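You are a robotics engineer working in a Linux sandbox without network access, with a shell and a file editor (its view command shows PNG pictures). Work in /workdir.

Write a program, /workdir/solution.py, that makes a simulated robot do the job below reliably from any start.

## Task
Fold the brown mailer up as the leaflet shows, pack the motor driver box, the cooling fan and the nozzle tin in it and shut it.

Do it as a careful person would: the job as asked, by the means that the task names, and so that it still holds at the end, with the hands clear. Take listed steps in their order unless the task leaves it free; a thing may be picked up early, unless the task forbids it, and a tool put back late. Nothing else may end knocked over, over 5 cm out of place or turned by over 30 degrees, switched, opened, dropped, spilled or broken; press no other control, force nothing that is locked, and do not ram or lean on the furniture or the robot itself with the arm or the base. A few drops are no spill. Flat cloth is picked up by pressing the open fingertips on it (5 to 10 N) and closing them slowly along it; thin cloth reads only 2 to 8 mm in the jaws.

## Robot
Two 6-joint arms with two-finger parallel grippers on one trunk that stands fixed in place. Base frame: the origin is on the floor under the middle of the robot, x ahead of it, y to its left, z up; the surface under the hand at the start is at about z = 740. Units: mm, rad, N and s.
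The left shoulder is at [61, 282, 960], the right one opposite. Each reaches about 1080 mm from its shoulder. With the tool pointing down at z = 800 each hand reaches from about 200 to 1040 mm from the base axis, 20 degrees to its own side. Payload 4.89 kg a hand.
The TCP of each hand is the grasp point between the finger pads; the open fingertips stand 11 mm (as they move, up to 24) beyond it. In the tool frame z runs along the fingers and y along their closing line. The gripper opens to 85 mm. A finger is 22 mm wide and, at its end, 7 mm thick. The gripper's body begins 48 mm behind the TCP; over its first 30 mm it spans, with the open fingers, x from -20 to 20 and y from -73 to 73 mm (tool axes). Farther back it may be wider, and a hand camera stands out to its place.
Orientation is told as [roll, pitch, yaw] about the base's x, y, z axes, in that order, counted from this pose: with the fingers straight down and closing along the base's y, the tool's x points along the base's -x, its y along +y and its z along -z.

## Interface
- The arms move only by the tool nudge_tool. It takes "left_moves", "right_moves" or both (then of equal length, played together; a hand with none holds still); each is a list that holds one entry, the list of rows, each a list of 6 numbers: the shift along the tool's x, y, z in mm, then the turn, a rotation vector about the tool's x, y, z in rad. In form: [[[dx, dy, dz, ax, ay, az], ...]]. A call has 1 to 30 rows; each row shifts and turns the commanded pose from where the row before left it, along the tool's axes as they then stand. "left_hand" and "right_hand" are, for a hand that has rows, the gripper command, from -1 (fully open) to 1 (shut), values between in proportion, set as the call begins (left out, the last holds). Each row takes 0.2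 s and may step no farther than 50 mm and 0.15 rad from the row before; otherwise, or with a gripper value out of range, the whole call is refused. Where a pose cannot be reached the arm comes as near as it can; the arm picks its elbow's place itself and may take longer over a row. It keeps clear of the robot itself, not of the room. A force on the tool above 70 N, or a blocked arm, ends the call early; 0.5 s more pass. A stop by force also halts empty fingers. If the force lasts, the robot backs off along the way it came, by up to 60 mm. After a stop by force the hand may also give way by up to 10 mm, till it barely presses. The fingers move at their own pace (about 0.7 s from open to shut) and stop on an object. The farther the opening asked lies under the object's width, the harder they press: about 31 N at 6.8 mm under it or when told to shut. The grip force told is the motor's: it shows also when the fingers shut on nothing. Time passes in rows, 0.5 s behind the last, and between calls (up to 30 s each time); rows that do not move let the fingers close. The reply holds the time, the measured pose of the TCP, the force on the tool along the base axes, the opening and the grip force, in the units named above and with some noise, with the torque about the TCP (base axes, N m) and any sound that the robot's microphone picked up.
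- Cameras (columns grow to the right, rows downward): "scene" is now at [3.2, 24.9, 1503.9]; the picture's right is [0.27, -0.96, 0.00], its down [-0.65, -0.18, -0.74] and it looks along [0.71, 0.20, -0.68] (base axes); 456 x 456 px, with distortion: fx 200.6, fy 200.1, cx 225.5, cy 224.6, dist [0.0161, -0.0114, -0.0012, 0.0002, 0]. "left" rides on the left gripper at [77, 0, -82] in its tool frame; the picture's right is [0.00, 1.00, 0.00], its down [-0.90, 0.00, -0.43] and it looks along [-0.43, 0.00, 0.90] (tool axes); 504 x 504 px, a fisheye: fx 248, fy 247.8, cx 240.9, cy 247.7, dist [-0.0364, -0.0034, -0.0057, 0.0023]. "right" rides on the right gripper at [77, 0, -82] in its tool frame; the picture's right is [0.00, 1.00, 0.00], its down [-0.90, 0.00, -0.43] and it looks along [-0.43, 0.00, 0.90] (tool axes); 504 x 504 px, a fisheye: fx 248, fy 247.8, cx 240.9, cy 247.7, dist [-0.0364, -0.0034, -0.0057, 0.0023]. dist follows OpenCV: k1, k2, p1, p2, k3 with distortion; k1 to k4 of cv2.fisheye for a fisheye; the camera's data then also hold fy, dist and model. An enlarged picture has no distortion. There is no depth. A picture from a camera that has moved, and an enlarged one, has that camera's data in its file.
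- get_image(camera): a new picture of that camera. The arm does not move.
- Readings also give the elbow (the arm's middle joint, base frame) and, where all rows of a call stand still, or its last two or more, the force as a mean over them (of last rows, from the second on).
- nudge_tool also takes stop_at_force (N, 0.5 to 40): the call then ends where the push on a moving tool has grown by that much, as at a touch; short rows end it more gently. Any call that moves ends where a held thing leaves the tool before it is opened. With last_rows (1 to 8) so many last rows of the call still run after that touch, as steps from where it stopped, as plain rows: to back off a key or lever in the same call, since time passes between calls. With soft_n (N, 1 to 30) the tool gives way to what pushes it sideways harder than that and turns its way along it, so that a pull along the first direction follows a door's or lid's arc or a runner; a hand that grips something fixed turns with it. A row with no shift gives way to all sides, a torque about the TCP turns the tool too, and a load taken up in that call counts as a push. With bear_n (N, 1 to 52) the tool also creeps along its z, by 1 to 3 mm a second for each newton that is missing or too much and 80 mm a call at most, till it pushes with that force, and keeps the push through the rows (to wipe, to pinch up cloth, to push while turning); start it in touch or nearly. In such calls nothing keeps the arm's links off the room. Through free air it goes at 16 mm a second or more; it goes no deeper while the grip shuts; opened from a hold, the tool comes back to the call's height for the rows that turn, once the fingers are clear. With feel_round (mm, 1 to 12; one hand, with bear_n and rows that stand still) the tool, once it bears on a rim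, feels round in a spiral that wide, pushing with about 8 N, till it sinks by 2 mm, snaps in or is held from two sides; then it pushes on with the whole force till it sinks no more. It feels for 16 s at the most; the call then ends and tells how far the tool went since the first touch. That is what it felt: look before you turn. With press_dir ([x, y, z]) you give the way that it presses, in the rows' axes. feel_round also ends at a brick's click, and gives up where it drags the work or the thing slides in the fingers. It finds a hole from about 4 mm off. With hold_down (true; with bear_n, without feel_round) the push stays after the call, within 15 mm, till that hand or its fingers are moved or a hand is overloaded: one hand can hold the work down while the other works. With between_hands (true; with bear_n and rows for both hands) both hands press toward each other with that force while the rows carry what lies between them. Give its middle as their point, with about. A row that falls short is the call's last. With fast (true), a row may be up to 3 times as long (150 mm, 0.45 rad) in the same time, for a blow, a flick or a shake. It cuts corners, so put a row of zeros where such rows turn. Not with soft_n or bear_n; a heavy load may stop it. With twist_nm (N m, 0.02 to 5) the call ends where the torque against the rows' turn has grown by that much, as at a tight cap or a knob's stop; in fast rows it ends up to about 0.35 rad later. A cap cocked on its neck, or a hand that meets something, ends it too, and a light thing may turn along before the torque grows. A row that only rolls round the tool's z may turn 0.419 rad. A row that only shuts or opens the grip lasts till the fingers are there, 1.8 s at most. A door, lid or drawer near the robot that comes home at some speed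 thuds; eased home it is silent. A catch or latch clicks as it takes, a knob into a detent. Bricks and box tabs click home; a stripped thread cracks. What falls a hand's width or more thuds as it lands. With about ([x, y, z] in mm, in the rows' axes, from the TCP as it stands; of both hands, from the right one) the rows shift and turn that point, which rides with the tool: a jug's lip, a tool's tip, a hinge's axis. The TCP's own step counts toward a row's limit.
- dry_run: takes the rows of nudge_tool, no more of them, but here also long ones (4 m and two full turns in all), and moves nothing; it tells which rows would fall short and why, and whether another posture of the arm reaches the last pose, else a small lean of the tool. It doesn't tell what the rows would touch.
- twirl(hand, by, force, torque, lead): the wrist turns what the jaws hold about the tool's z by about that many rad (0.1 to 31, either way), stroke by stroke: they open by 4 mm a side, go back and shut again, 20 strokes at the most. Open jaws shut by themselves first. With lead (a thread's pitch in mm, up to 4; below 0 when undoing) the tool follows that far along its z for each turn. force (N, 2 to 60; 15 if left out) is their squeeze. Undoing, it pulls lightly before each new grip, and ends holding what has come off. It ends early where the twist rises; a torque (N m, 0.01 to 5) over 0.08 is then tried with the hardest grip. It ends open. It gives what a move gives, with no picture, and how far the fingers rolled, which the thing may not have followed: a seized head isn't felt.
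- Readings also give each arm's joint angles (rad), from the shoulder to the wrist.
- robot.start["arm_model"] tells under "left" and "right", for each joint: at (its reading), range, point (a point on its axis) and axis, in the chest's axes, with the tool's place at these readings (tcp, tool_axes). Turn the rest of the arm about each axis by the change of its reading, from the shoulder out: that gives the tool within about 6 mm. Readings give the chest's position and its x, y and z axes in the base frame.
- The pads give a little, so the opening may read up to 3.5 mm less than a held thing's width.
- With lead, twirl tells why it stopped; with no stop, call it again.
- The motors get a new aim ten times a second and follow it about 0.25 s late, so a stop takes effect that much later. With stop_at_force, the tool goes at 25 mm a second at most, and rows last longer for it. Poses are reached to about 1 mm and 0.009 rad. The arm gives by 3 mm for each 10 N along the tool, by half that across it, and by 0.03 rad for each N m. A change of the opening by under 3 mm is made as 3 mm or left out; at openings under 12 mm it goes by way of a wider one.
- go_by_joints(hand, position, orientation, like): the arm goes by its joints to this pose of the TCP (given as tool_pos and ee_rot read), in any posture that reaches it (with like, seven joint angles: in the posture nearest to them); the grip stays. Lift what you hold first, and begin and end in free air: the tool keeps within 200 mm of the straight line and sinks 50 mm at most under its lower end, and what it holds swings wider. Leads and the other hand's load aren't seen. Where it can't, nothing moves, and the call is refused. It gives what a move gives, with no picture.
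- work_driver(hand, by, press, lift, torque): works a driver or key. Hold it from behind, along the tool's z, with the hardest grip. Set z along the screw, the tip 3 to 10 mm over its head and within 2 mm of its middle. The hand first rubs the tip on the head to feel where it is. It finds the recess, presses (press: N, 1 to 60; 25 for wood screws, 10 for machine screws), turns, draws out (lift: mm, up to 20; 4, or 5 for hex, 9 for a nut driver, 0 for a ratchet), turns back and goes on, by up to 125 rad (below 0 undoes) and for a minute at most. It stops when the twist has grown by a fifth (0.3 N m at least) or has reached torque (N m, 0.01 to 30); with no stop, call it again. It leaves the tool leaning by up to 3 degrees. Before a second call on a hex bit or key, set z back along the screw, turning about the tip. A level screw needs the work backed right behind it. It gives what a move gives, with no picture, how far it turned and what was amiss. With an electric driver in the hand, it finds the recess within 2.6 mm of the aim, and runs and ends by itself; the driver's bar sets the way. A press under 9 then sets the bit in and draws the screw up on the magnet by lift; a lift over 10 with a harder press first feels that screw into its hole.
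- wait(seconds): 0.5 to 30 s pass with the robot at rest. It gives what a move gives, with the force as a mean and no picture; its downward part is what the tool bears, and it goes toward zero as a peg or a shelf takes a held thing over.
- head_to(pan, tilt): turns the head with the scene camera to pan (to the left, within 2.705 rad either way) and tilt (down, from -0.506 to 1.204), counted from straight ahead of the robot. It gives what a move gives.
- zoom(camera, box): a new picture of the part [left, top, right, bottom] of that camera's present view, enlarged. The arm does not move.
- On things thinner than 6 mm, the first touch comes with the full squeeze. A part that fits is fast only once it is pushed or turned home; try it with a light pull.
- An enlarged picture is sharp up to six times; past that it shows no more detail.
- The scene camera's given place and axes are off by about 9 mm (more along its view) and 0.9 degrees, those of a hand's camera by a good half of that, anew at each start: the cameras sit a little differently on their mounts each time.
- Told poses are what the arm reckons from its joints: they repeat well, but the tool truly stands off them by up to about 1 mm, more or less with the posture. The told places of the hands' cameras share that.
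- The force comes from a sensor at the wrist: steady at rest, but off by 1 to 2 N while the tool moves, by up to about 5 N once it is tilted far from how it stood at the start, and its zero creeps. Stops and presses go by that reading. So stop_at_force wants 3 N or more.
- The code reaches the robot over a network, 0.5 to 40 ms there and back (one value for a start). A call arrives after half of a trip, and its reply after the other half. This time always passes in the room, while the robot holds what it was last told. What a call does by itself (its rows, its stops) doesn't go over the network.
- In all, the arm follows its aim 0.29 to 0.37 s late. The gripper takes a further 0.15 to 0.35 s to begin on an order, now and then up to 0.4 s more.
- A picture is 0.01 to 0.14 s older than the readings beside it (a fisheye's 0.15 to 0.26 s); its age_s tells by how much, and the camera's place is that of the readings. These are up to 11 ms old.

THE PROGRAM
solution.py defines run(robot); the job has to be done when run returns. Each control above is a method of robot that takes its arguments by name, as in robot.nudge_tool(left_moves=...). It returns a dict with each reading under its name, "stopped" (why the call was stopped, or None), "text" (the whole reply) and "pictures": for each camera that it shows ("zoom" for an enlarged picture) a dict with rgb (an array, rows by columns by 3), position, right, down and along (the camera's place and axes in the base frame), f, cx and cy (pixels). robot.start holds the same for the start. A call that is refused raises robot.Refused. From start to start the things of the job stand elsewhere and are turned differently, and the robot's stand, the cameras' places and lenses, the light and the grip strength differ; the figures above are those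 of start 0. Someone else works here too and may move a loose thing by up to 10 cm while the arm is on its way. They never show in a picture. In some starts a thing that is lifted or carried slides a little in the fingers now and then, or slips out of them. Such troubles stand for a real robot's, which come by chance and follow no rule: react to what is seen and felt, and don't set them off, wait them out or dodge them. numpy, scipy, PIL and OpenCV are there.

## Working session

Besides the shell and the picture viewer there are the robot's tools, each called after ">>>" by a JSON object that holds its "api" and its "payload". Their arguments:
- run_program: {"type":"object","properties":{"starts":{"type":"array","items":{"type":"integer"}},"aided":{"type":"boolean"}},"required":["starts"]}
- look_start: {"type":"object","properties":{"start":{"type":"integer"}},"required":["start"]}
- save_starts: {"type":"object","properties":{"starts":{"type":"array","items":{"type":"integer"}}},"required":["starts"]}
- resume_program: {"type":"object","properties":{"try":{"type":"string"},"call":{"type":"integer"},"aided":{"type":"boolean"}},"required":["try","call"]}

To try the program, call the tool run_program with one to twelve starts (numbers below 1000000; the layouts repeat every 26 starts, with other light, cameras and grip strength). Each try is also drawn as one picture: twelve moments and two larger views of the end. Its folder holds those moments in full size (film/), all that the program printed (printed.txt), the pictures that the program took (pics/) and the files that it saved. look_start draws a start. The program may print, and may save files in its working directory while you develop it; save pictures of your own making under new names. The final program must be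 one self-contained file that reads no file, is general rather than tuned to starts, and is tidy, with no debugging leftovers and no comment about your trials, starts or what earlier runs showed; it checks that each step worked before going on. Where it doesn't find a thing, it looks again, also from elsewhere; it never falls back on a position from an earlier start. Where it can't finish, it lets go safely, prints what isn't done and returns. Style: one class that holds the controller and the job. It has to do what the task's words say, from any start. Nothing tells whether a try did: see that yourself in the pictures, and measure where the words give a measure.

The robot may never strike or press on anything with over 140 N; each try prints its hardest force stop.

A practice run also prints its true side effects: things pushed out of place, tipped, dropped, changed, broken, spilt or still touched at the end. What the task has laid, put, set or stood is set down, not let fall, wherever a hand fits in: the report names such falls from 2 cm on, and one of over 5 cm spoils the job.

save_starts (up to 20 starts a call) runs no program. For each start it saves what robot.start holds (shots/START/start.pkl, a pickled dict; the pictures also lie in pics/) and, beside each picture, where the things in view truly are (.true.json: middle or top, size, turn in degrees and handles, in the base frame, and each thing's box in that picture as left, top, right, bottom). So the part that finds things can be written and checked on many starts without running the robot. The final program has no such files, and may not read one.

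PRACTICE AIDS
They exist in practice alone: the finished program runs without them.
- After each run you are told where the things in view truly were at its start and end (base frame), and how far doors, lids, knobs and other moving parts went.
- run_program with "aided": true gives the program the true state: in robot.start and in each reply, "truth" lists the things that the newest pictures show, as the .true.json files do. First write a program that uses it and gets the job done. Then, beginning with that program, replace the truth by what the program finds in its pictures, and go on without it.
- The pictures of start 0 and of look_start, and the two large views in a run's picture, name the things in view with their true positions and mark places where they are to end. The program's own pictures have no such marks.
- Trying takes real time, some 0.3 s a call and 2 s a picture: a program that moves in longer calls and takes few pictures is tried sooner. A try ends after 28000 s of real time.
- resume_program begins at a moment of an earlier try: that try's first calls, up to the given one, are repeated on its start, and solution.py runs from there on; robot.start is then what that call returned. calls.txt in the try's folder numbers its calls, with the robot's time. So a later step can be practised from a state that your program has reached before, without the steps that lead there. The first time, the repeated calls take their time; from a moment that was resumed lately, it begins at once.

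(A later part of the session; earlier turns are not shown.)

```bash
cd /workdir && cat dev/vis.py dev/vis2.py dev/see.py
```

```text
def pixels(view, points, mount):
    """Where base-frame points show in a picture, given the correction of the camera's mount."""
    frame = view["frame"]
    rays = (points - view["position"]) @ frame
    rays = rays @ Rotation.from_rotvec(np.radians(mount[3:])).as_matrix() + mount[:3]
    x, y, z = np.moveaxis(rays @ frame.T @ np.array([view["right"], view["down"], view["along"]]).T, -1, 0)
    k = view.get("dist")
    if view.get("model") == "fisheye":
        radius = np.hypot(x, y) + 1e-9
        angle = np.arctan2(radius, z)
        angle = np.where(angle < 1.25, angle * np.polyval([*k[::-1], 1], angle ** 2), angle)
        x, y = x * angle / radius, y * angle / radius
    else:
        x, y = x / np.maximum(z, 1), y / np.maximum(z, 1)
        if k is not None:
            square = np.minimum(x * x + y * y, 3)
            gain = 1 + k[0] * square + k[1] * square ** 2 + k[4] * square ** 3
            x, y = (x * gain + 2 * k[2] * x * y + k[3] * (square + 2 * x * x),
                    y * gain + 2 * k[3] * x * y + k[2] * (square + 2 * y * y))
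    return np.clip(np.stack([view["f"] * x + view["cx"], view.get("fy", view["f"]) * y + view["cy"]], -1), -3000, 3000)


def sample(image, places):
    places = places.astype(np.float32)
    return cv2.remap(image, places[..., 0], places[..., 1], cv2.INTER_LINEAR)


def colours(rgb):
    """Warmth of each pixel, and which pixels look like card and which like the table."""
    red, green, blue = np.moveaxis(rgb.astype(np.float32), -1, 0)
    total = red + green + blue + 20
    warmth = (1.3 * red + 0.7 * green - 2 * blue) / total
    card = (warmth > np.interp(red, (215, 250), (0.12, 0.03))) & (green - blue > 0.3 * (red - blue)) & (green < 1.04 * red)
    table = (warmth < -0.055) & (total > 65)
    return warmth, card, table


def make_rims():
    """Points along the panels' outlines: the panel's number, both faces, and a neighbour that gives the direction."""
    numbers, points = [], []
    for number, (name, (_, _, _, outline)) in enumerate(PANELS.items()):
        for a, b in zip(np.array(outline), np.roll(outline, -1, 0)):
            length = np.linalg.norm(b - a)
            for along in np.linspace(5, length - 5, int(length / 7)) if length > 14 else ():
                u, v = a + (b - a) * along / length
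                if "inner" not in name or abs(u) < 230 or not 15 < abs(v) < 45:
                    numbers.append(number)
                    points.append([(u, v, 0), (u, v, 2 * HALF), (*((u, v) + (b - a) / length), 0)])
    return np.array(numbers), np.array(points)


RIMS = make_rims()


def in_base(pose, points):
    return points @ spin(pose[2]).T + (pose[0], pose[1], TABLE)


def silhouette(view, mount, pose, angles):
    mask = np.zeros(view["rgb"].shape[:2], np.uint8)
    for name, (rot, shift) in fold(angles).items():
        outline = np.array(PANELS[name][3])
        outline = np.linspace(outline, np.roll(outline, -1, 0), 4, endpoint=False, axis=1).reshape(-1, 2)
        faces = np.array([np.c_[outline, np.full(len(outline), z)] for z in (0, HALF, 2 * HALF)])
        for face in pixels(view, in_base(pose, faces @ rot.T + shift), mount):
            cv2.fillPoly(mask, [np.int32(face * 8)], 1, shift=3)
    return mask


def find_edges(view, mount, pose, angles, reach):
    """Outline points that stand against the table: panel, flat place, normal in the picture and place seen."""
    panel, rims = RIMS
    rots, shifts = map(np.array, zip(*fold(angles).values()))
    placed = np.einsum("nij,nkj->nki", rots[panel], rims) + shifts[panel, None]
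    under, over, ahead = np.moveaxis(pixels(view, in_base(pose, placed), mount), 1, 0)
    scale = np.linalg.norm(ahead - under, axis=1) + 1e-6
    normal = (ahead - under)[:, ::-1] * (1, -1) / scale[:, None]
    normal = np.concatenate([normal, -normal])
    panel, rims, under, over, scale = (np.concatenate([a, a]) for a in (panel, rims, under, over, scale))
    upper = ((over - under) * normal).sum(1) > 0
    points, seen = np.where(upper[:, None], rims[:, 1], rims[:, 0]), np.where(upper[:, None], over, under)
    mask = silhouette(view, mount, pose, angles)
    free = ~sample(mask, seen[:, None] + normal[:, None] * vec(2.5, 4, 6)[:, None]).any(1) & (scale > 0.25)
    offsets = np.arange(-reach - 3, reach + 3.1, 0.5)
    line = seen[:, None] + normal[:, None] * offsets[:, None]
    across = normal[:, None, ::-1] * (1, -1)
    warmth, card, table = colours(sum(sample(view["rgb"], line + k * across) for k in (-1.5, 0, 1.5)) / 3)
    drop = warmth[:, 2:-10] + warmth[:, 4:-8] - warmth[:, 8:-4] - warmth[:, 10:-2]
    best = np.argmax(drop * (card[:, :-12] & table[:, 12:]), 1)
    rows, middle = np.arange(len(best)), np.clip(best, 1, drop.shape[1] - 2)
    before, peak, after = (drop[rows, middle + k] for k in (-1, 0, 1))
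    good = (best == middle) & (peak >= before) & (peak > after) & (peak > 0.1) & free
    offset = offsets[middle + 6] + 0.25 * (before - after) / np.minimum(before - 2 * peak + after, -1e-6)
    return panel[good], points[good], normal[good], (seen + normal * offset[:, None])[good]


def solve(views, edges, mounts, pose, angles, free=(), adjust=(), slack=1.0):
    """Fits the mailer's pose, the free crease angles and the mounts to adjust to outline points in the pictures."""
    def unpack(x):
        mount = dict(zip(adjust, x[3 + len(free):].reshape(-1, 6)))
        return x[:3], {**angles, **dict(zip(free, x[3:]))}, {**mounts, **mount}

    def misses(x):
        now, bent, mount = unpack(x)
        rots, shifts = map(np.array, zip(*fold(bent).values()))
        gaps = []
        for view, (panel, points, normal, seen) in zip(views, edges):
            points = np.einsum("nij,nj->ni", rots[panel], points) + shifts[panel]
            gaps.append(((pixels(view, in_base(now, points), mount[view["camera"]]) - seen) * normal).sum(1))
        return np.concatenate(gaps + [(x - prior) / spread])
    prior = np.r_[pose, [angles.get(name, 0.0) for name in free], np.zeros(6 * len(adjust))]
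    spread = np.r_[8 * slack, 8 * slack, 3 * slack, np.full(len(free), 4 * slack), np.tile([8, 8, 8, 1, 1, 1], len(adjust))]
    x = np.concatenate([prior[:3 + len(free)]] + [mounts[name] for name in adjust])
    room = np.r_[np.full(3, np.inf), np.full(len(free), 3 + 4 * slack), np.full(6 * len(adjust), np.inf)]
    x = least_squares(misses, x, bounds=(x - room, x + room), loss="cauchy", f_scale=slack, x_scale=spread, max_nfev=30).x
    return (*unpack(x), int((np.abs(misses(x)[:-len(x)]) < 1.2).sum()))


def fit(views, mounts, pose, angles, free=(), adjust=(), reaches=(8, 4, 3)):
    for reach in reaches:
        edges = [find_edges(view, mounts[view["camera"]], pose, angles, reach) for view in views]
        pose, angles, mounts, count = solve(views, edges, mounts, pose, angles, free, adjust, reach / 4)
    return pose, angles, mounts, count


def grid(centre, half, step, height=0.0):
    """Points of a level square above the table: rows along x, columns along y."""
    axis = np.arange(-half, half + step / 2, step)
    x, y = np.meshgrid(centre[0] + axis, centre[1] + axis, indexing="ij")
    return np.dstack([x, y, np.full_like(x, TABLE + height)])


def stencil(outlines, half, step):
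    """Mask, on a grid about the origin, of what these outlines cover."""
    mask = np.zeros((2 * round(half / step) + 1,) * 2, np.uint8)
    for outline in outlines:
        cv2.fillPoly(mask, [np.int32((np.array(outline)[:, 1::-1] / step + len(mask) // 2) * 8 + 0.5)], 1, shift=3)
    return mask


def grown(mask, cells):
    return cv2.dilate(mask.astype(np.uint8), cv2.getStructuringElement(cv2.MORPH_ELLIPSE, (2 * cells + 1,) * 2))


def cast(points, eye, height=0.0):
    """Where points seem to lie on a level plane, seen from the eye."""
    return eye + (points - eye) * ((eye[2] - TABLE - height) / (eye[2] - points[..., 2:]))


def search_mailer(view, mount, angles, centre, half, yaws):
    """Coarse pose of the mailer: where its outline covers most card and has most table round it."""
    step = 5.0
    points = grid(centre, half + 420, step)
    _, card, table = colours(sample(view["rgb"], pixels(view, points, mount)))
    evidence = card.astype(np.float32) - table
    placed = fold(angles)
    corners = [np.c_[panel[3], np.full(len(panel[3]), HALF)] @ placed[name][0].T + placed[name][1] for name, panel in PANELS.items()]
    best = (-np.inf, None)
    for yaw in yaws:
        shape = stencil([cast(in_base((*centre[:2], yaw), c), view["position"]) - (*centre[:2], 0) for c in corners], 420, step)
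        pattern = 2.0 * shape - grown(shape, 6)
        scores = cv2.matchTemplate(evidence, pattern.astype(np.float32), cv2.TM_CCORR) / np.abs(pattern).sum()
        row, column = np.unravel_index(np.argmax(scores), scores.shape)
        if scores[row, column] > best[0]:
            best = (scores[row, column], vec(*points[row + 84, column + 84, :2], yaw))
    return best


def bare_table(views, mounts, points):
    """Which points of the table's plane show as bare table in some picture."""
    bare = np.zeros(points.shape[:2], np.uint8)
    for view in views:
        table = colours(sample(view["rgb"], pixels(view, points, mounts[view["camera"]])))[2]
        bare |= cv2.morphologyEx(table.astype(np.uint8), cv2.MORPH_OPEN, np.ones((3, 3)))
    return bare


def table_frame(places):
    """The table's heading, its front edge along that heading and its right end across it, from places on it."""
    def rise(values):
        counts = np.bincount(np.int32((values + 2000) / 5), minlength=800)
        steps = np.convolve(counts, [1, 1, 1, 1, -1, -1, -1, -1], "same")
        return steps.max(), 5.0 * np.argmax(steps) - 2000
    heading = max(np.arange(-70, 70.1, 1), key=lambda a: rise(places @ (cos(a), sin(a)))[0])
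    depth, across = (places @ spin(heading)[:2, :2]).T
    edge = rise(depth)[1]
    return heading, edge, rise(across[(depth > edge) & (depth < edge + 300)])[1]


def disc(radius):
    return np.array([(radius * cos(a), radius * sin(a), 0) for a in range(0, 360, 15)])


def oblong(left, right, near, far):
    return np.array([(left, near, 0), (right, near, 0), (right, far, 0), (left, far, 0)], float)


# Turn after which an item looks the same, then its outline and markings, each with redness and warmth beside the table's.
LOOKS = {
    DRIVER: (360, [(oblong(-41, 41, -25, 25), (-0.5, -0.7)), (oblong(-38, 38, -22, 4), (0.6, 0.6)), (oblong(-35, 35, 11, 18), (0.2, 0))]),
    FAN: (90, [(oblong(-25, 25, -25, 25), (-1.0, 0.4)), (disc(10.5), (1.0, 0.6))]),
    TIN: (1, [(disc(22.5), (0.9, 2.2))]),
}
CARD_WARMTH = 1.35
MARGIN = 64


def from_above(view, mount, points, step):
    """The picture laid out on a level grid."""
    places = pixels(view, points, mount)
    blur = 0.4 * step * view["f"] / np.linalg.norm(points.mean((0, 1)) - view["position"])
    return sample(cv2.GaussianBlur(view["rgb"], (0, 0), blur), places), places


def stamp(name, yaw, eye, middle, step):
    """What an item with its top at this place covers, seen from the eye, and how it looks there."""
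    (outline, looks), *marks = LOOKS[name][1]
    rim = outline @ spin(yaw).T + middle
    seen = np.concatenate([cast(rim - (0, 0, drop), eye, middle[2] - TABLE) for drop in (0, 12)]) - middle
    shape = stencil([cv2.convexHull(seen[:, :2].astype(np.float32))[:, 0]], MARGIN, step)
    pattern = shape[..., None] * vec(*looks)
    for mark, looks in marks:
        pattern[stencil([mark @ spin(yaw).T], MARGIN, step) > 0] = looks
    return shape, pattern


def weighed(image, weights):
    return cv2.matchTemplate(image.astype(np.float32), weights.astype(np.float32), cv2.TM_CCORR)


def peak(scores, points, yaw):
    row, column = np.unravel_index(np.argmax(scores), scores.shape)
    inset = (len(points) - len(scores)) // 2
    return float(scores[row, column]), points[row + inset, column + inset, :2], yaw


def search_item(name, view, mount, mailer, centre, half, step):
    """Best match of an item's looks on the table near a place, with the mailer masked out: score, middle and heading."""
    middle = vec(*centre[:2], TABLE + ITEMS[name][2])
    points = grid(centre, half + MARGIN, step, ITEMS[name][2])
    rgb, places = from_above(view, mount, points, step)
    warmth, _, table = colours(rgb)
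    own = grown((sample(mailer, places) > 0) & (warmth > 0.025) & (warmth < 0.45), math.ceil(3 / step)) > 0
    bare = table & ~own
    if bare.sum() < 50:
        return 0.0, middle[:2], 0.0
    values = np.dstack([np.log(rgb[..., 0] + 10), 3 * warmth])
    local = cv2.blur(np.dstack([values * bare[..., None], bare]), (round(130 / step),) * 2)
    values = (values - (local[..., :2] + 1e-3 * np.median(values[bare], 0)) / (local[..., 2:] + 1e-3)) * ~own[..., None]
    hits = []
    for yaw in np.arange(0, LOOKS[name][0], 3 * step):
        shape, pattern = stamp(name, yaw, view["position"], middle, step)
        window = grown(shape, round(12 / step))
        ring = window - grown(shape, math.ceil(4 / step))
        power = (weighed((values ** 2).sum(2), window) + 0.01 * window.sum()) * (pattern ** 2).sum()
        apart = np.minimum(1, weighed(table | own, ring) / ring.sum() / 0.85)
        hits.append(peak(weighed(values, pattern) / np.sqrt(power) * apart ** 2, points, yaw))
    return max(hits, key=lambda hit: hit[0])


def search_tray(name, view, mount, pose):
    """Best match of an item's warmth against the card inside the tray: score, middle and heading."""
    top = 2 * HALF + ITEMS[name][2]
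    points = grid(pose, 70 + MARGIN, 1, top)
    rgb = from_above(view, mount, points, 1)[0]
    warmth, card, _ = colours(rgb)
    u, v = np.abs(np.moveaxis((points[..., :2] - pose[:2]) @ spin(pose[2])[:2, :2], -1, 0))
    inside = (u < 82) & (v < 57)
    if (card & inside).sum() < 1000:
        return 0.0, pose[:2], 0.0
    values = 3 * (warmth - np.median(warmth[card & inside])) * inside
    values = np.minimum(values, rgb[..., 0] / np.median(rgb[card & inside, 0]) * 0.8)
    hits = []
    for yaw in np.arange(0, LOOKS[name][0], 2):
        shape, pattern = stamp(name, yaw, view["position"], vec(*pose[:2], TABLE + top), 1)
        pattern = (pattern[..., 1] - CARD_WARMTH) * shape
        scores = (2 * weighed(values, pattern) - weighed(values ** 2, grown(shape, 2))) / (pattern ** 2).sum()
        hits.append(peak(scores, points, yaw))
    return max(hits, key=lambda hit: hit[0])


class Seeing(Motion):
    @property
    def place(self):
        return vec(*self.origin[:2], self.yaw)

    def look(self, camera, centre=None, half=0):
        """A new picture; the scene camera's can be enlarged about a place."""
        if centre is None:
            picture = self.robot.get_image(camera=camera)["pictures"][camera]
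        else:
            wide = {**self.wide, "frame": np.eye(3)}
            size = len(wide["rgb"])
            reach = int(np.clip(wide["f"] * half / ((centre - wide["position"]) @ wide["along"]), size / 12, size / 2 - 1))
            x, y = (int(value) for value in np.clip(pixels(wide, centre, self.mounts[camera]), reach, size - 1 - reach))
            picture = self.robot.zoom(camera=camera, box=[x - reach, y - reach, x + reach, y + reach])["pictures"]["zoom"]
        frame = np.eye(3) if camera == "scene" else self.pose(camera)[1]
        position = np.array(picture["position"]) + self.bias
        return {**picture, "rgb": picture["rgb"].astype(np.float32), "position": position, "camera": camera, "frame": frame}

    def pause(self):
        self.reading = self.robot.wait(seconds=0.5)

    def look_at_mailer(self, half=300):
        return self.look("scene", in_base(self.place, vec(0, 60, 30)), half)

    def rest(self, *sides, ahead=10, aside=330):
        """Lifts these hands to where their cameras overlook the table on either side of the mailer."""
        heading, edge, end = self.table
        for side in sides:
            if side in self.holding:
                self.let_go(side, 60)
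            pos, rot = self.aim[HAND[side]]
            across = max((spin(heading).T @ self.origin)[1] - side * aside, end + 170)
            spot = spin(heading) @ vec(edge + ahead, across, TABLE + 330)
            lifted = within_reach(side, vec(*pos[:2], max(pos[2], TABLE + 230)), 860 + 260 * math.hypot(*rot[:2, 2]))
            self.move({HAND[side]: [(lifted, rot), (within_reach(side, spot, 800), spin(heading) @ DOWN)]}, openings={HAND[side]: 85})

    def find_blank(self):
        """Looks for the flat blank with the head, which turns if need be."""
        pan, tilt = self.reading["head pan, tilt"]
        for aside in (0, 0.5, -0.5):
            if aside:
                self.reading = self.robot.head_to(pan=pan + aside, tilt=tilt)
            self.wide = self.look("scene")
            centre = vec(750 * math.cos(pan + aside), 750 * math.sin(pan + aside), TABLE)
            score, place = search_mailer(self.wide, self.mounts["scene"], {}, centre, 450, range(-180, 180, 5))
            if score > 0.5:
                self.origin, self.yaw = vec(*place[:2], TABLE), place[2]
                return
        raise Setback("the mailer is not in sight")

    def own_fit(self, view):
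        """The blank's pose as one picture alone has it."""
        mount = self.mounts[view["camera"]]
        place = search_mailer(view, mount, {}, self.origin, 70, self.yaw + np.arange(-6, 7, 3))[1]
        return fit([view], self.mounts, place, {})[0]

    def calibrate(self):
        """Finds how the cameras sit on their mounts from pictures of the flat blank, and returns these pictures."""
        views = [self.look_at_mailer()]
        for side, hand in HAND.items():
            middle = in_base(self.place, vec(0, 40, 0))
            dx, dy = middle[:2] - SHOULDER[side]
            bearing = math.degrees(math.atan2(dy, dx))
            reach = min(math.hypot(dx, dy), 800)
            for back, aside, height, roll in ((150, 0, 230, 0), (20, 110, 270, 70), (20, -110, 270, -70)):
                spot = vec(*SHOULDER[side], TABLE + height) + spin(bearing) @ vec(reach - back, aside, 0)
                self.move({hand: [(spot, spin(bearing + roll) @ DOWN)]})
                self.pause()
                views.append(self.look(hand))
            self.rest(side)
        views.append(self.look_at_mailer())
        own = [self.own_fit(view) for view in views]
        if np.abs(own[0] - own[-1]).max() > 2:
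            raise Setback("the mailer was moved")
        edges = [find_edges(view, self.mounts[view["camera"]], place, {}, 3) for view, place in zip(views, own)]
        place, mounts = np.median(own, 0), self.mounts
        for slack in (20, 4, 1):
            place, _, mounts, _ = solve(views, edges, mounts, place, {}, (), tuple(mounts), slack)
        place, _, mounts, count = fit(views, mounts, place, {}, (), tuple(mounts), (4, 3))
        if count < 400:
            raise Setback("the blank's outline is not clear")
        self.origin, self.yaw, self.mounts = vec(*place[:2], TABLE), place[2], mounts
        self.log(f'calibrated {count}')
        return views

    def map_table(self, views):
        self.spots = grid(self.origin, 800, 5)
        self.bare = bare_table(views, self.mounts, self.spots)
        self.table = table_frame(self.spots[self.bare > 0][:, :2])

    def overview(self):
        self.pause()
        return [self.look("left"), self.look("right")] + [self.look("scene", self.origin + (80, aside, 0), 380) for aside in (-300, 300)]

    def match(self, name, view, centre, half, step):
        mount = self.mounts[view["camera"]]
        return search_item(name, view, mount, grown(silhouette(view, mount, self.place, self.angles), 2), centre, half, step)

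    def find_items(self, names, views):
        """Notes where most pictures show each of these items."""
        for name in names:
            self.places.pop(name, None)
            found = [self.match(name, view, self.origin + (60, 0, 0), 620, 4) for view in views]
            found = [hit for hit in found if hit[0] > 0.5 and all(np.linalg.norm(hit[1] - other) > 35 for other, _ in self.places.values())]
            votes = [sum(other[0] - 0.5 for other in found if np.linalg.norm(hit[1] - other[1]) < 25) + hit[0] for hit in found]
            if found:
                self.places[name] = found[int(np.argmax(votes))][1:]

    def whereabouts(self, name):
        """Where an item lies; if that is not known, the hands look for it from several places."""
        for ahead, aside in ((10, 330), (60, 150), (160, 300), (60, 480)):
            if name not in self.places:
                self.rest(1, -1, ahead=ahead, aside=aside)
                self.find_items([name], self.overview())
        if name not in self.places:
            raise Setback(f"the {name} is not in sight")
        return self.places[name][0]

    def survey(self):
        self.move({hand: [(vec(*self.aim[hand][0][:2], TABLE + 390), self.aim[hand][1])] for hand in HAND.values()})
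        self.find_blank()
        self.map_table(self.overview())
        self.rest(1, -1)
        views = self.calibrate() + self.overview()
        self.map_table(views)
        self.find_items(ITEMS, views[1:])

    def evidence(self, view):
        """1 where a picture shows card and -1 where it shows bare table; the table's brown rim is left out."""
        heading, edge, end = self.table
        corners = oblong(edge - 200, edge + 6, end - 100, end + 1300)
        outline = np.linspace(corners, np.roll(corners, -1, 0), 60, endpoint=False, axis=1).reshape(-1, 3)
        counted = np.ones(view["rgb"].shape[:2], np.uint8)
        cv2.fillPoly(counted, [np.int32(pixels(view, in_base((0, 0, heading), outline), self.mounts[view["camera"]]))], 0)
        _, card, table = colours(view["rgb"])
        return counted * (card.astype(np.float32) - table)

    def agreement(self, views, angles):
        """How much more card than table the pictures show where the mailer would be."""
        return sum(float((view["evidence"] * silhouette(view, self.mounts[view["camera"]], self.place, angles)).sum()) for view in views)

    def refined(self, views, angles):
        free = [name for name, angle in angles.items() if abs(angle) > 3 and name not in self.locked]
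        return fit(views, self.mounts, self.place, angles, free)

    def locate(self, **expected):
        """Measures the mailer's pose and the named creases, whose likely angles are given; returns how far it has moved."""
        self.angles.update(expected)
        self.pause()
        views = [self.look_at_mailer(), self.look("left"), self.look("right")]
        for view in views:
            view["evidence"] = self.evidence(view)
        believed = self.place
        guess = search_mailer(views[0], self.mounts["scene"], self.angles, believed, 130, believed[2] + np.arange(-60, 61, 4))[1]
        if np.linalg.norm((guess - believed) * (1, 1, 2)) > 10:
            stayed, moved = (fit(views, self.mounts, place, self.angles) for place in (believed, guess))
            if moved[3] > 1.5 * stayed[3] + 20:
                self.origin, self.yaw = vec(*moved[0][:2], TABLE), moved[0][2]
        scanned, trials = dict(self.angles), np.arange(-60.0, 99, 3)
        for name, angle in expected.items():
            scores = [self.agreement(views, {**scanned, name: trial}) - 1.5 * abs(trial - angle) for trial in trials]
            scanned[name] = trials[np.argmax(scores)]
        place, angles, _, count = self.refined(views, self.angles)
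        if any(abs(scanned[name] - angles[name]) > 4 for name in expected):
            other = self.refined(views, scanned)
            if other[3] > count + 4:
                place, angles, _, count = other
        self.origin, self.yaw = vec(*place[:2], TABLE), place[2]
        self.angles.update({name: angles[name] for name in expected})
        self.report(views, count, expected)
        if count < 50:
            raise Setback("the mailer's outline is not clear")
        return np.linalg.norm((place - believed) * (1, 1, 2))
```

```bash
cd /workdir && cat dev/items.py dev/fold.py
```

```text
def heading_of(rot):
    """The way a downward hand's camera faces."""
    return math.degrees(math.atan2(-rot[0, 1], rot[1, 1]))


def wrapped(degrees, period=360):
    return (degrees + period / 2) % period - period / 2


class Handling(Seeing):
    def hold(self, side, point, att, opening, newtons, via=()):
        """Presses the mailer on the table, without a sideways push that would make it creep."""
        if self.holding.get(side) == point:
            return
        if side in self.holding:
            self.let_go(side)
        u, v, z = point
        hover = ((u, v, max(90, z + 30)), att)
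        self.go(side, [*via, hover], opening)
        if self.locate() > 25:
            raise Setback("the mailer was moved")
        self.go(side, [hover, ((u, v, z + 14), att, 30), ((u, v, z + 6), att, 8)])
        unloaded = self.force(side)
        self.holding[side] = point
        self.go(side, [(point, att, 6)])
        self.bear(side, -UP, newtons, rows=5, hold_down=True)
        ease = 0.25 * (self.force(side) - unloaded) * (1, 1, 0)
        self.bear(side, -UP, newtons, [(self.tip(side, aimed=True) + ease, att)] * 3, hold_down=True)
        self.log('held', side)
        if abs(self.tip(side)[2] - z) > 6 or self.locate() > 12:
            raise Setback("the holding hand is not on its place")

    def brace(self, side):
        """Holds the tray by the top of a side wall, clear of the lid's way."""
        self.hold(side, (83.5, -10, 77), attitude(0, 70, 0), 0, 32, [((150, -15, 135), attitude(0, 60, 0))])

    @staticmethod
    def nearer_side(spot):
        return min(HAND, key=lambda side: np.linalg.norm(spot[:2] - SHOULDER[side]))

    @staticmethod
    def grip_pose(name, spot, heading, lean, height=0.0, tilt=0.0):
        """Pose of a hand that holds an item whose underside is this high above a spot of the table."""
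        frame = spin(heading) @ turn((1, 0, 0), tilt)
        rot = frame @ turn((0, -1, 0), lean) @ DOWN
        pinch = vec(*spot[:2], TABLE + height) + frame[:, 2] * (12 + lean / 20)
        return pinch - rot[:, 2] * (tip_reach(ITEMS[name][1]) - 5.5), rot

    def grip_heading(self, name, wanted):
        """A heading near the wanted one at which the jaws fit the item and miss its neighbours."""
        spot, yaw = self.places[name]

        def cost(heading):
            fingers = [spot + sign * 45 * vec(-sin(heading), cos(heading)) for sign in (1, -1)]
            gaps = [np.linalg.norm(finger - other) for key, (other, _) in self.places.items() if key != name for finger in fingers]
            return abs(heading - wanted) + 10 * max(0, 58 - min(gaps + [99]))
        return min((wanted + wrapped(yaw + k - wanted) for k in range(0, 360, {DRIVER: 180, FAN: 90, TIN: 15}[name])), key=cost)

    def pick(self, name, side, wanted, lean):
        """Finds the item from close by, grips it and lifts it a little."""
        hand, width = HAND[side], ITEMS[name][1]
        height = 110
        self.rest(-side)
        for _ in range(6):
            spot, heading = self.places[name][0], self.grip_heading(name, wanted)
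            above = self.grip_pose(name, spot, heading, lean, height)
            pos, rot = self.aim[hand]
            level = max(pos[2], above[0][2])
            self.move({hand: [(vec(pos[0], pos[1], level), rot), (vec(*above[0][:2], level), above[1]), above]}, openings={hand: 76})
            self.pause()
            view = self.look(hand)
            score, seen, yaw = self.match(name, view, spot, 150, 2)
            score, seen, yaw = self.match(name, view, seen, 6, 1)
            self.log(f'{name} {score:.2f}', item=(name, seen, yaw))
            if score < 0.55:
                raise Setback(f"the {name} is not where it was seen")
            self.places[name] = (seen, yaw)
            if height < 50 and np.linalg.norm(seen - spot) < 8 and abs(self.grip_heading(name, heading) - heading) < 12:
                break
            height = 40 if np.linalg.norm(seen - spot) < 30 else 110
        heading = self.grip_heading(name, heading)
        self.move({hand: [self.grip_pose(name, seen, heading, lean, 16)]}, 15)
        if self.move({hand: [self.grip_pose(name, seen, heading, lean)]}, 6, stop_at_force=12):
            raise Setback(f"the fingers met something beside the {name}")
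        self.still(side, 1, width - 9)
        if not self.holds(name, side):
            raise Setback(f"the {name} is not in the jaws")
        self.load = (name, side, seen, heading, lean)
        self.move({hand: [self.grip_pose(name, seen, heading, lean, 24)]}, 12, carrying=True)

    def holds(self, name, side):
        return abs(self.width(side) - ITEMS[name][1] + 1.5) < 4

    def set_down(self, spot, heading, floor=0.0, tilt=0.0, room=20):
        """Lowers the carried item till it touches, and opens the jaws."""
        name, side, _, _, lean = self.load
        hand = HAND[side]
        self.pause()
        self.move({hand: [self.grip_pose(name, spot, heading, lean, floor - 2.5, tilt)]}, 3, carrying=True, stop_at_force=4)
        early = self.pose(hand)[0][2] - self.grip_pose(name, spot, heading, lean, floor, tilt)[0][2]
        self.log(f'set {early:.1f}', side)
        if not self.holds(name, side):
            raise Setback(f"the {name} slipped out")
        if early > 22:
            raise Setback(f"the {name} came down on something")
        self.still(side, 4, ITEMS[name][1] + room)
        self.load, self.places[name] = None, (spot[:2], heading)
        self.move({hand: [self.grip_pose(name, spot, heading, lean, floor + 24, tilt)]}, 10)

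    def put_back(self):
        """Sets the carried item down where it was taken."""
        name, side, spot, heading, lean = self.load
        pos, rot = self.pose(HAND[side])
        above = self.grip_pose(name, spot, heading, lean, 90)
        if self.holds(name, side):
            way = [(vec(*pos[:2], max(pos[2], above[0][2])), rot), above, self.grip_pose(name, spot, heading, lean, 24)]
            self.move({HAND[side]: way}, 25, carrying=True)
            self.set_down(spot, heading)

    def sweep(self, goal):
        """Poses through which the blank is dragged."""
        change = vec(*(goal[:2] - self.origin[:2]), wrapped(goal[2] - self.yaw))
        count = max(1, math.ceil(max(np.linalg.norm(change[:2]) / 15, abs(change[2]) / 4)))
        return [self.place + change * k / count for k in range(count + 1)]

    def work_place(self):
        heading, edge, end = self.table
        return vec(*(spin(heading) @ vec(max(690, edge + 78), max(15, end + 545), 0))[:2], heading - 100)

    def in_the_way(self, spots):
        """Which of these spots the dragged blank or the folding hands may pass over."""
        goal = self.work_place()
        u, v = np.moveaxis((spots[..., :2] - goal[:2]) @ spin(goal[2])[:2, :2], -1, 0)
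        hands = ((np.abs(u) < 320) & (v < 370)) | ((np.abs(u) < 410) & (np.abs(v) < 75))
        outlines = [np.c_[panel[3], np.zeros(len(panel[3]))] for panel in PANELS.values()]
        swept = grown(stencil([in_base(place, outline) - self.origin for place in self.sweep(goal) for outline in outlines], 900, 5), 13)
        row, column = np.moveaxis(np.clip(np.int32((spots[..., :2] - self.origin[:2]) / 5 + 180.5), 0, 360), -1, 0)
        return hands | (swept[row, column] > 0)

    def parking_spot(self, name, side):
        spots = self.spots[cv2.erode(self.bare, grown(np.pad([[1]], 12), 12)) > 0][:, :2]
        heading, _, end = self.table
        good = ~self.in_the_way(spots) & (np.linalg.norm(spots - SHOULDER[side], axis=1) < 800)
        good &= spots @ (-sin(heading), cos(heading)) > end + 100
        for key, (other, _) in self.places.items():
            good &= (key == name) | (np.linalg.norm(spots - other, axis=1) > 105)
        if not good.any():
            raise Setback(f"there is no room for the {name}")
        return min(spots[good], key=lambda spot: np.linalg.norm(spot - self.places[name][0]))

    def clear_away(self, name):
        """Sets an item aside if it is in the way or hard to reach."""
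        spot = self.whereabouts(name)
        side = self.nearer_side(spot)
        dx, dy = spot - SHOULDER[side]
        if math.hypot(dx, dy) < 830 and not self.in_the_way(spot):
            return
        lean = float(np.clip((math.hypot(dx, dy) - 820) / 5, 0, 28))
        self.pick(name, side, math.degrees(math.atan2(dy, dx)), lean)
        spot, heading = self.parking_spot(name, side), self.work_place()[2] + 90
        self.move({HAND[side]: [self.grip_pose(name, spot, heading, lean, 24)]}, 25, carrying=True)
        self.set_down(spot, heading)
        self.let_go(side, 90)
        self.log(f'parked {name}', item=(name, spot, heading))

    def drag(self):
        """Slides the blank, by one outer wall under the open fingertips, to where both hands reach all of it."""
        def pressing(place, height):
            return in_base(place, vec(wall, 0, 2 * HALF + tip_reach(85) + height)), spin(place[2] + flip) @ DOWN

        def awkwardness(choice):
            tips = np.array([in_base(place, oblong(choice[1], choice[1], -49, 49))[:, :2] for place in places])
            overhang = self.table[1] + 10 - (tips @ (cos(self.table[0]), sin(self.table[0]))).min()
            reach = np.linalg.norm(tips.mean(1) - SHOULDER[choice[0]], axis=1).max()
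            return reach + 4 * max(0, overhang) + 20 * max(0, reach - 890)
        for _ in range(8):
            places = self.sweep(self.work_place())
            if np.linalg.norm((places[-1] - places[0]) * (1, 0.6, 4)) < 10:
                self.rest(1, -1)
                return
            side, wall = min(((side, wall) for side in HAND for wall in (-123, 123)), key=awkwardness)
            hand, middle = HAND[side], places[len(places) // 2]
            self.rest(-side)
            dx, dy = middle[:2] - SHOULDER[side]
            flip = 0 if abs(wrapped(middle[2] - math.degrees(math.atan2(dy, dx)))) < 90 else 180
            self.move({hand: [pressing(places[0], 150)]}, openings={hand: 85})
            self.locate()
            places = self.sweep(self.work_place())
            self.move({hand: [pressing(places[0], 15), (*pressing(places[0], -3), 6)]})
            self.bear(side, -UP, 16, rows=5)
            depth = self.aim[hand][0][2] - pressing(places[0], 0)[0][2]
            start = pressing(places[0], depth)[0]
            extra = min(0.45, 25 / (abs(places[-1][2] - self.yaw) + 1))
            path = [(pos + 0.1 * (pos - start), spin(extra * (place[2] - self.yaw)) @ rot) for place in places for pos, rot in [pressing(place, depth)]]
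            self.move({hand: path + path[-1:]})
            self.origin, self.yaw = vec(*places[-1][:2], TABLE), places[-1][2]
            self.log('dragged', side)
            self.let_go(side, 200)
            self.locate()
        raise Setback("the blank does not follow the fingers")

    def in_tray(self, spot):
        return (spot[:2] - self.origin[:2]) @ spin(self.yaw)[:2, :2]

    def lay_in(self, name, side):
        """Carries an item over the wall and sets it on the tray's floor; the first one is then pushed aside."""
        def holding(u, v, height, tilted=0):
            return self.grip_pose(name, in_base(self.place, vec(u, v, 0)), self.yaw + 90, lean, height, tilted)
        hand, (u, v) = HAND[side], SLOTS[name]
        u, lean, tilt = {DRIVER: (-14, 0, 0), FAN: (u, 10, -6), TIN: (u, 0, -4)}[name]
        self.pick(name, side, self.yaw + 90, lean)
        self.locate()
        self.move({hand: [holding(side * 215, 0, 40), holding(side * 170, 0, 86)]}, 30, carrying=True)
        for _ in range(3):
            self.move({hand: [holding(u * 0.5, v * 0.8, 86, tilt)]}, 30, carrying=True)
            if self.locate() < 5:
                break
        if self.move({hand: [holding(u, v, 45, tilt), holding(u, v, 28, tilt)]}, 5, carrying=True, stop_at_force=10):
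            raise Setback(f"the {name} met the tray's wall")
        floor = 2 * HALF + ITEMS[name][1] / 2 * sin(-tilt)
        self.set_down(in_base(self.place, vec(u, v, 0)), self.yaw + 90, floor, tilt, 5)
        self.log(f'opened {name}', side, item=(name, *self.places[name]))
        if name == DRIVER:
            way = [(18, 34, 45)] * 3 + [(31, 30, 8), (31, 8, 8)] + [(SLOTS[name][0] + 38, 8, 5)] * 3 + [(8, 12, 8)]
            self.go(side, [((side * across, v, z), attitude(), pace) for across, z, pace in way], 0)
        self.move({hand: [holding(u * 0.5, v * 0.8, 110)]})

    def shove(self, name):
        """Slides an item over the tray's floor to its slot, under the shut fingertips."""
        def at(place, height):
            return (side * place[0], place[1], height), attitude()
        place = self.in_tray(self.places[name][0])
        side = 1 if place[0] > 0 else -1
        start = np.clip(place, (-44, -30), (44, 30))
        end = np.clip(start + SLOTS[name] - place, (-44, -32), (44, 32))
        self.rest(1, -1)
        self.brace(-side)
        self.go(side, [at(start, 150), at(start, 45)], 0)
        self.go(side, [at(start, 22)], step=6, stop_at_force=5)
        self.bear(side, -UP, 8, rows=6)
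        height = self.tip(side, aimed=True)[2]
        self.go(side, [at(end, height)] * 3, step=3)
        self.log('shoved', side)
        self.let_go(side, 130)
        self.rest(1, -1)

    def look_in_tray(self, side):
        """Notes the items that lie in the tray, and returns their names."""
        self.go(side, [((10, 20, 175), attitude())], 85)
        self.locate()
        view, seen = self.look(HAND[side]), []
        for name in ITEMS:
            score, spot, yaw = search_tray(name, view, self.mounts[HAND[side]], self.place)
            self.log(f'in tray {name} {score:.2f} at {self.in_tray(spot)}', item=(name, spot, yaw))
            if score > 0.68:
                self.places[name] = (spot, yaw)
                seen.append(name)
        return seen

    def astray(self, name):
        """Whether a packed item lies off its slot or in the way of the lid's flaps."""
        spot, yaw = self.places[name]
        u, v, _ = (LOOKS[name][1][0][0] @ spin(yaw - self.yaw).T + (*self.in_tray(spot), 0)).T
        return np.abs(u).max() > 69 or v.min() < -50.5 or np.linalg.norm(self.in_tray(spot) - SLOTS[name]) > 8

    def stow(self, name):
        """Packs an item and sees that all packed so far lie where they should."""
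        self.rest(*self.holding)
        side = -1 if name == DRIVER else 1
        if name in self.lifted and name in self.look_in_tray(side):
            self.packed.add(name)
        if name not in self.packed:
            self.rest(side)
            side = self.nearer_side(self.whereabouts(name))
            self.lifted.add(name)
            self.lay_in(name, side)
            self.packed.add(name)
        for _ in range(TRIES):
            stray = [item for item in self.look_in_tray(side) if self.astray(item)]
            if not stray:
                break
            self.shove(stray[0])
        self.rest(side)


class Folding(Handling):
    def pin(self, side):
        """Lets this hand hold the half-built tray down while the other works on its own side."""
        if f"{HAND[side]}_outer" in self.locked:
            self.hold(side, RIDGE, attitude(), 0, 42)
        else:
            self.hold(side, (45, 29, 2), attitude(0, 25, -15), 0, 42)

    def expect(self, name, angle, least):
        """Looks whether a crease has stayed bent."""
        self.locate(**{name: angle})
        if self.angles[name] < least:
            raise Setback(f"the {name.replace('_', ' ')} stands at only {self.angles[name]:.0f} degrees")

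    def pinch(self, side):
        self.still(side, 1, 0)
        self.log('pinched', side)
        if not 1 < self.width(side) < 8:
            raise Setback("the card is not between the fingers")

    def peel(self, side, name, edge, azimuth, length, angle, finger=1, newtons=8):
        """Bends a flat flap up by pushing one fingertip against its edge, so that it stays a little raised."""
        if self.angles.get(name, 0) > 16:
            return
        edge, out = vec(*edge, 0), vec(cos(azimuth), sin(azimuth), 0)
        att = attitude(azimuth if finger > 0 else azimuth + 180, 6, azimuth)
        self.go(side, [(edge + 7 * out + 50 * UP, att), (edge + 7 * out + 8 * UP, att, 25)], 40, finger=finger)
        self.settle(side)
        self.go(side, [(edge + 7 * out - 1.3 * UP, att, 5), (edge - 1.5 * out - 1.3 * UP, att, 4.5)], finger=finger)
        self.bear(side, -out, newtons, rows=5)
        self.log('edge', side, finger)
        start = self.tip(side, finger, aimed=True)
        steps = [2, 5, 9, 14, *np.linspace(20, angle, int((angle - 20) / 6) + 1)]
        arc = [(start + length * ((cos(a) - 1) * out + sin(a) * UP), att) for a in steps]
        self.bear(side, -out * cos(angle / 2) - UP * sin(angle / 2), newtons, arc, finger=finger)
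        self.log('peeled', side, finger)
        off = self.tip(side, finger, aimed=True) + 15 * out + 8 * UP
        self.go(side, [(off, att), (edge + 14 * out + 55 * UP, att)], finger=finger)
        self.settle(side)
        self.expect(name, 21, 13)

    def lid_side(self):
        """The side whose hand has the shorter way to its wing of the lid."""
        return min(HAND, key=lambda side: np.linalg.norm(in_base(self.place, vec(side * 380, 290, 0))[:2] - SHOULDER[side]))

    def lift_back(self, side):
        """Takes the lid by a wing and carries the back wall past upright with it."""
        def carry(back, lid):
            point, rot = on_panel("right_wing", {"back": back, "lid": lid, "right_wing": 28}, 109, 189)
            return point, rot @ attitude(20, 90, 20)
        self.go(side, [((180, 150, 150), attitude())], 40)
        self.peel(side, f"{HAND[side]}_wing", (137, 191), 0, 60, 52, newtons=7)
        wedge = carry(0, 0)[1]
        self.go(side, [((150, 200, 30), wedge), ((145, 198, 12), wedge), ((112, 190, 13), wedge, 15)], finger=1)
        self.go(side, [carry(6, 0)], step=10)
        self.pinch(side)
        self.go(side, [carry(back, -0.33 * (back - 6)) for back in range(12, 103, 6)])
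        self.log('carried', side)
        self.go(side, [carry(back, lid) for back, lid in ((90, -27), (75, -20), (60, -15), (50, -12))])
        self.still(side, 1, 40)
        point, att = carry(50, -12)
        self.go(side, [(point - 50 * att[:, 2], att)])
        self.angles["lid"] = -8
        self.expect("back", 42, 25)

    def raise_back(self):
        """Presses the back wall far over, so that it springs back to nearly upright."""
        def stick(lean, toward):
            return attitude(toward - 90, lean, toward)

        def behind(back, lean, toward, u=64, gap=0.0):
            return against("back", {"back": back}, u, 114.5, stick(lean, toward), gap)
        side = self.lid_side()
        self.hold(-side, (0, -35, 2), attitude(0, 15, -90), 85, 42)
        if self.angles.get("back", 0) < 25:
            self.lift_back(side)
        self.go(side, [((165, 160, 90), stick(64, 20)), ((160, 160, 35), stick(66, 20))], 0)
        self.settle(side)
        self.go(side, [((64, 150, 35), stick(66, 20))], step=25)
        self.go(side, [((64, 140, 70), stick(68, 24)), ((64, 112, 98), stick(66, 33)), ((64, 85, 105), stick(64, 35))], step=12)
        sweep = [behind(80, 62, 38), behind(95, 58, 42, 60), behind(110, 52, 48, 52), behind(125, 46, 55, 44), behind(138, 40, 62, 38)]
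        self.go(side, sweep, step=12)
        self.bear(side, -UP, 42, rows=20)
        self.log('pressed', side)
        away = [behind(85, 60, 40, 64, 10), ((90, 125, 55), stick(62, 35)), ((170, 125, 55), stick(62, 25))]
        self.go(side, sweep[:0:-1] + away, step=20)
        self.settle(side)
        self.angles.update(left_back_ear=-20, right_back_ear=-20, lid=-27)
        self.expect("back", 76, 68)

    def raise_front(self):
        def under(front):
            return on_panel("front", {"front": front}, 30, -116.5, 0)[0], wedge

        def push(front, lean, gap=0.0):
            return against("front", {"front": front}, 30, -116.5, attitude(90, lean, -90), gap)
        wedge = attitude(90, 60, -90)
        if 1 in self.holding:
            self.rest(-1, 1)
        self.pin(-1)
        self.go(1, [((190, 0, 130), attitude(20, 30, 0)), ((60, -135, 130), attitude(90, 6, -90))], 40)
        self.peel(1, "front", (30, -125.5), -90, 69, 55, finger=-1)
        self.go(1, [((30, -139, 25), wedge), ((30, -132, 12), wedge), ((30, -110, 13), wedge)], finger=-1, step=15)
        self.go(1, [under(a) for a in range(30, 111, 10)] + [((30, -110, 62), wedge)], finger=-1)
        self.go(1, [push(55, 60, 15)], 0)
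        sweep = [push(a, 60 - (a - 60) * 0.5) for a in range(60, 141, 10)]
        self.go(1, sweep)
        self.bear(1, -UP, 36, rows=20)
        self.log('pressed', 1)
        self.go(1, sweep[:2:-1] + [push(80, 50, 15), ((45, -115, 55), attitude(80, 50, -80))])
        self.settle(1)
        self.angles.update(left_front_ear=-41, right_front_ear=-41)
        self.expect("front", 88, 76)

    def fold_ear(self, side, wall):
        """Pushes an ear flat against its wall; it springs back to square."""
        def push(ear, gap=0.0):
            toward = end * np.interp(ear, (5, 20, 110, 170), (15, 0, 0, -27))
            att = attitude(toward, np.interp(ear, (90, 150), (50, 35)), toward)
            return against(f"right_{wall}_ear", {wall: 84, f"right_{wall}_ear": ear}, 123, end * 71, att, gap)
        end = 1 if wall == "back" else -1
        att = push(-15)[1]
        self.pin(-side)
        self.go(side, [((170, end * 118, 50), att), ((152, end * 116, 20), att), ((114, end * 112, 16), att)], 0)
        self.go(side, [push(ear) for ear in (*range(-15, 162, 16), 170, 170)], step=14)
        self.log(wall + ' ear', side)
        self.go(side, [push(150, 2), push(125, 3), push(100, 5), push(75, 8), ((165, end * 20, 45), attitude(0, 50, 0))])
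        self.expect(f"{HAND[side]}_{wall}_ear", 88, 55)

    def straighten_front(self, side):
        def push(front, gap=0.0):
            return against("front", {"front": front}, 60, -112, attitude(45, 45, -45), gap)
        self.go(side, [((150, -85, 70), attitude(20, 45, -20)), push(78, 15)], 0)
        self.go(side, [push(78), push(86), push(94), push(94)], step=8)
        self.go(side, [push(80, 12), ((160, -80, 70), attitude(20, 45, -20))])

    def curl_side(self, side):
        """Lifts the inner wall's free edge and leads it over the tray, so that the side stays curled."""
        wedge = attitude(0, 60, 0)
        curl = [(242, 28, 35), (235, 10, 43), (219, 10, 49), (207, 33, 53), (196, 60, 56), (178, 80, 60), (155, 98, 60), (130, 110, 60),
                (105, 114, 55), (80, 112, 50), (60, 104, 45), (45, 90, 40), (36, 72, 35), (36, 55, 30)]
        curl = [((u, 0, z), attitude(0, lean, 0)) for u, z, lean in curl]
        self.go(side, [((240, 0, 70), attitude(0, 6, 0))], 40)
        self.peel(side, f"{HAND[side]}_inner", (230.5, 0), 0, 69.5, 70)
        self.go(side, curl, finger=1, step=15)
        self.log('curled', side, 1)
        self.go(side, curl[-2:7:-1] + [((160, 0, 115), wedge), ((180, 0, 45), wedge)], finger=1, step=30)
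        self.angles.update({f"{HAND[side]}_inner": 58, f"{HAND[side]}_top": 5})
        self.log('curl rest')
        self.expect(f"{HAND[side]}_outer", 40, 20)

    def pinch_side(self, side):
        """Raises the outer wall and works the jaws down over it and the inner wall."""
        roll = [(165, 0, 35, 60), (128, 5, 40, 60), (112, 10, 52, 60), (100, 15, 57, 60), (91, 20, 58, 55), (90.5, 27, 56, 30),
                (90.5, 27, 50, 10), (90.5, 27, 46, 0)]
        self.go(side, [((u, v, z), attitude(0, lean, 0)) for u, v, z, lean in roll], 56, finger=1, step=15)
        self.log('rolled', side, 1)
        self.let_go(-side, 60)
        for opening, pace, way in ((56, 7, [(70.5, 46)]), (40, 5, [(70.5, 46), (70.5, 46), (70.5, 38), (77.5, 30)]),
                                   (26, 4, [(77.5, 30), (77.5, 30), (77.5, 25), (81, 20)]), (0, 3, [(85.2, 20)] * 5)):
            self.go(side, [((u, 27, z), attitude()) for u, z in way], opening, pace)
        self.log('side pinched', side)
        self.angles.update({f"{HAND[side]}_outer": 90, f"{HAND[side]}_top": 53, f"{HAND[side]}_inner": 125})
        if not 6 < self.width(side) < 30:
            raise Setback(f"the {HAND[side]} walls are not between the fingers")

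    def felt_shift(self, side):
        """How far the side wall between the jaws stands from where the mailer is believed to be."""
        return spin(self.yaw) @ vec(side * np.clip(self.tip(side)[0] + self.width(side) / 2 - 89.7, -7, 7), 0, 0)

    def lock_side(self, side):
        """One hand keeps the inner wall's foot over the slots while the other presses the tabs home."""
        other, slant, inward = -side, attitude(0, 46, 0), vec(-1, 0, 0)
        self.go(other, [((10, -15, 100), attitude(0, 25, 0)), ((-10, -15, 80), slant)], 0)
        self.locate()
        miss = 0.6 * np.clip(self.felt_shift(side), -3, 3)
        self.bias, self.origin = self.bias + miss, self.origin + miss
        self.log(f'miss {miss}')
        self.go(other, [((-45, -15, 40), slant), ((-66, -15, 16), slant, 20), ((-73, -15, 13), slant, 4)])
        self.settle(other)
        self.bear(other, inward, 10, rows=7)
        self.log('foot', other); self.log('  jaws', side)
        self.bear(other, -UP, 20, rows=8, hold_down=True)
        self.origin = self.origin + self.felt_shift(side)
        clicks = self.clicks
        self.go(side, [((85, 27, 20), attitude())] * 3 + [((85, 27, 92), attitude(), 25)], 20)
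        self.go(side, [((*RIDGE[:2], 88), attitude())] * 2 + [((*RIDGE[:2], 78), attitude(), 6)], 0)
        self.bear(side, -UP, 10, rows=6)
        self.holding[side] = RIDGE
        for _ in range(3):
            self.bear(side, -UP, 28, rows=6, hold_down=True)
            self.log('28', side)
            if self.clicks == clicks:
                self.go(other, [(self.tip(other) + (-1, 0, 2.5), slant, 5)])
                self.bear(other, inward, 10, rows=5)
            self.bear(side, -UP, 50, rows=8, hold_down=True)
            self.log('50', side)
            self.go(other, [(self.tip(other) + (2.5, 0, 1), slant, 5)] * 3)
            if self.clicks > clicks:
                break
        else:
            raise Setback(f"the {HAND[side]} tabs did not click")
        square = [f"{HAND[side]}_{name}" for name in ("outer", "top", "inner", "front_ear", "back_ear")]
        self.angles.update(dict.fromkeys(square, 90), front=89, back=89 if self.locked else 85)
        self.locked.update(square + ["front", "back"] * bool(self.locked))
        self.go(other, [((-55, -10, 22), slant, 15), ((-10, 0, 90), slant), ((90, 0, 130), attitude(0, 25, 0))])
        self.log('locked', side)

    def close_side(self, side):
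        outer = f"{HAND[side]}_outer"
        if outer not in self.locked:
            self.pin(-side)
            if self.angles.get(outer, 0) < 20:
                self.straighten_front(side)
                self.curl_side(side)
            self.pinch_side(side)
            self.lock_side(side)
        self.locate()
```

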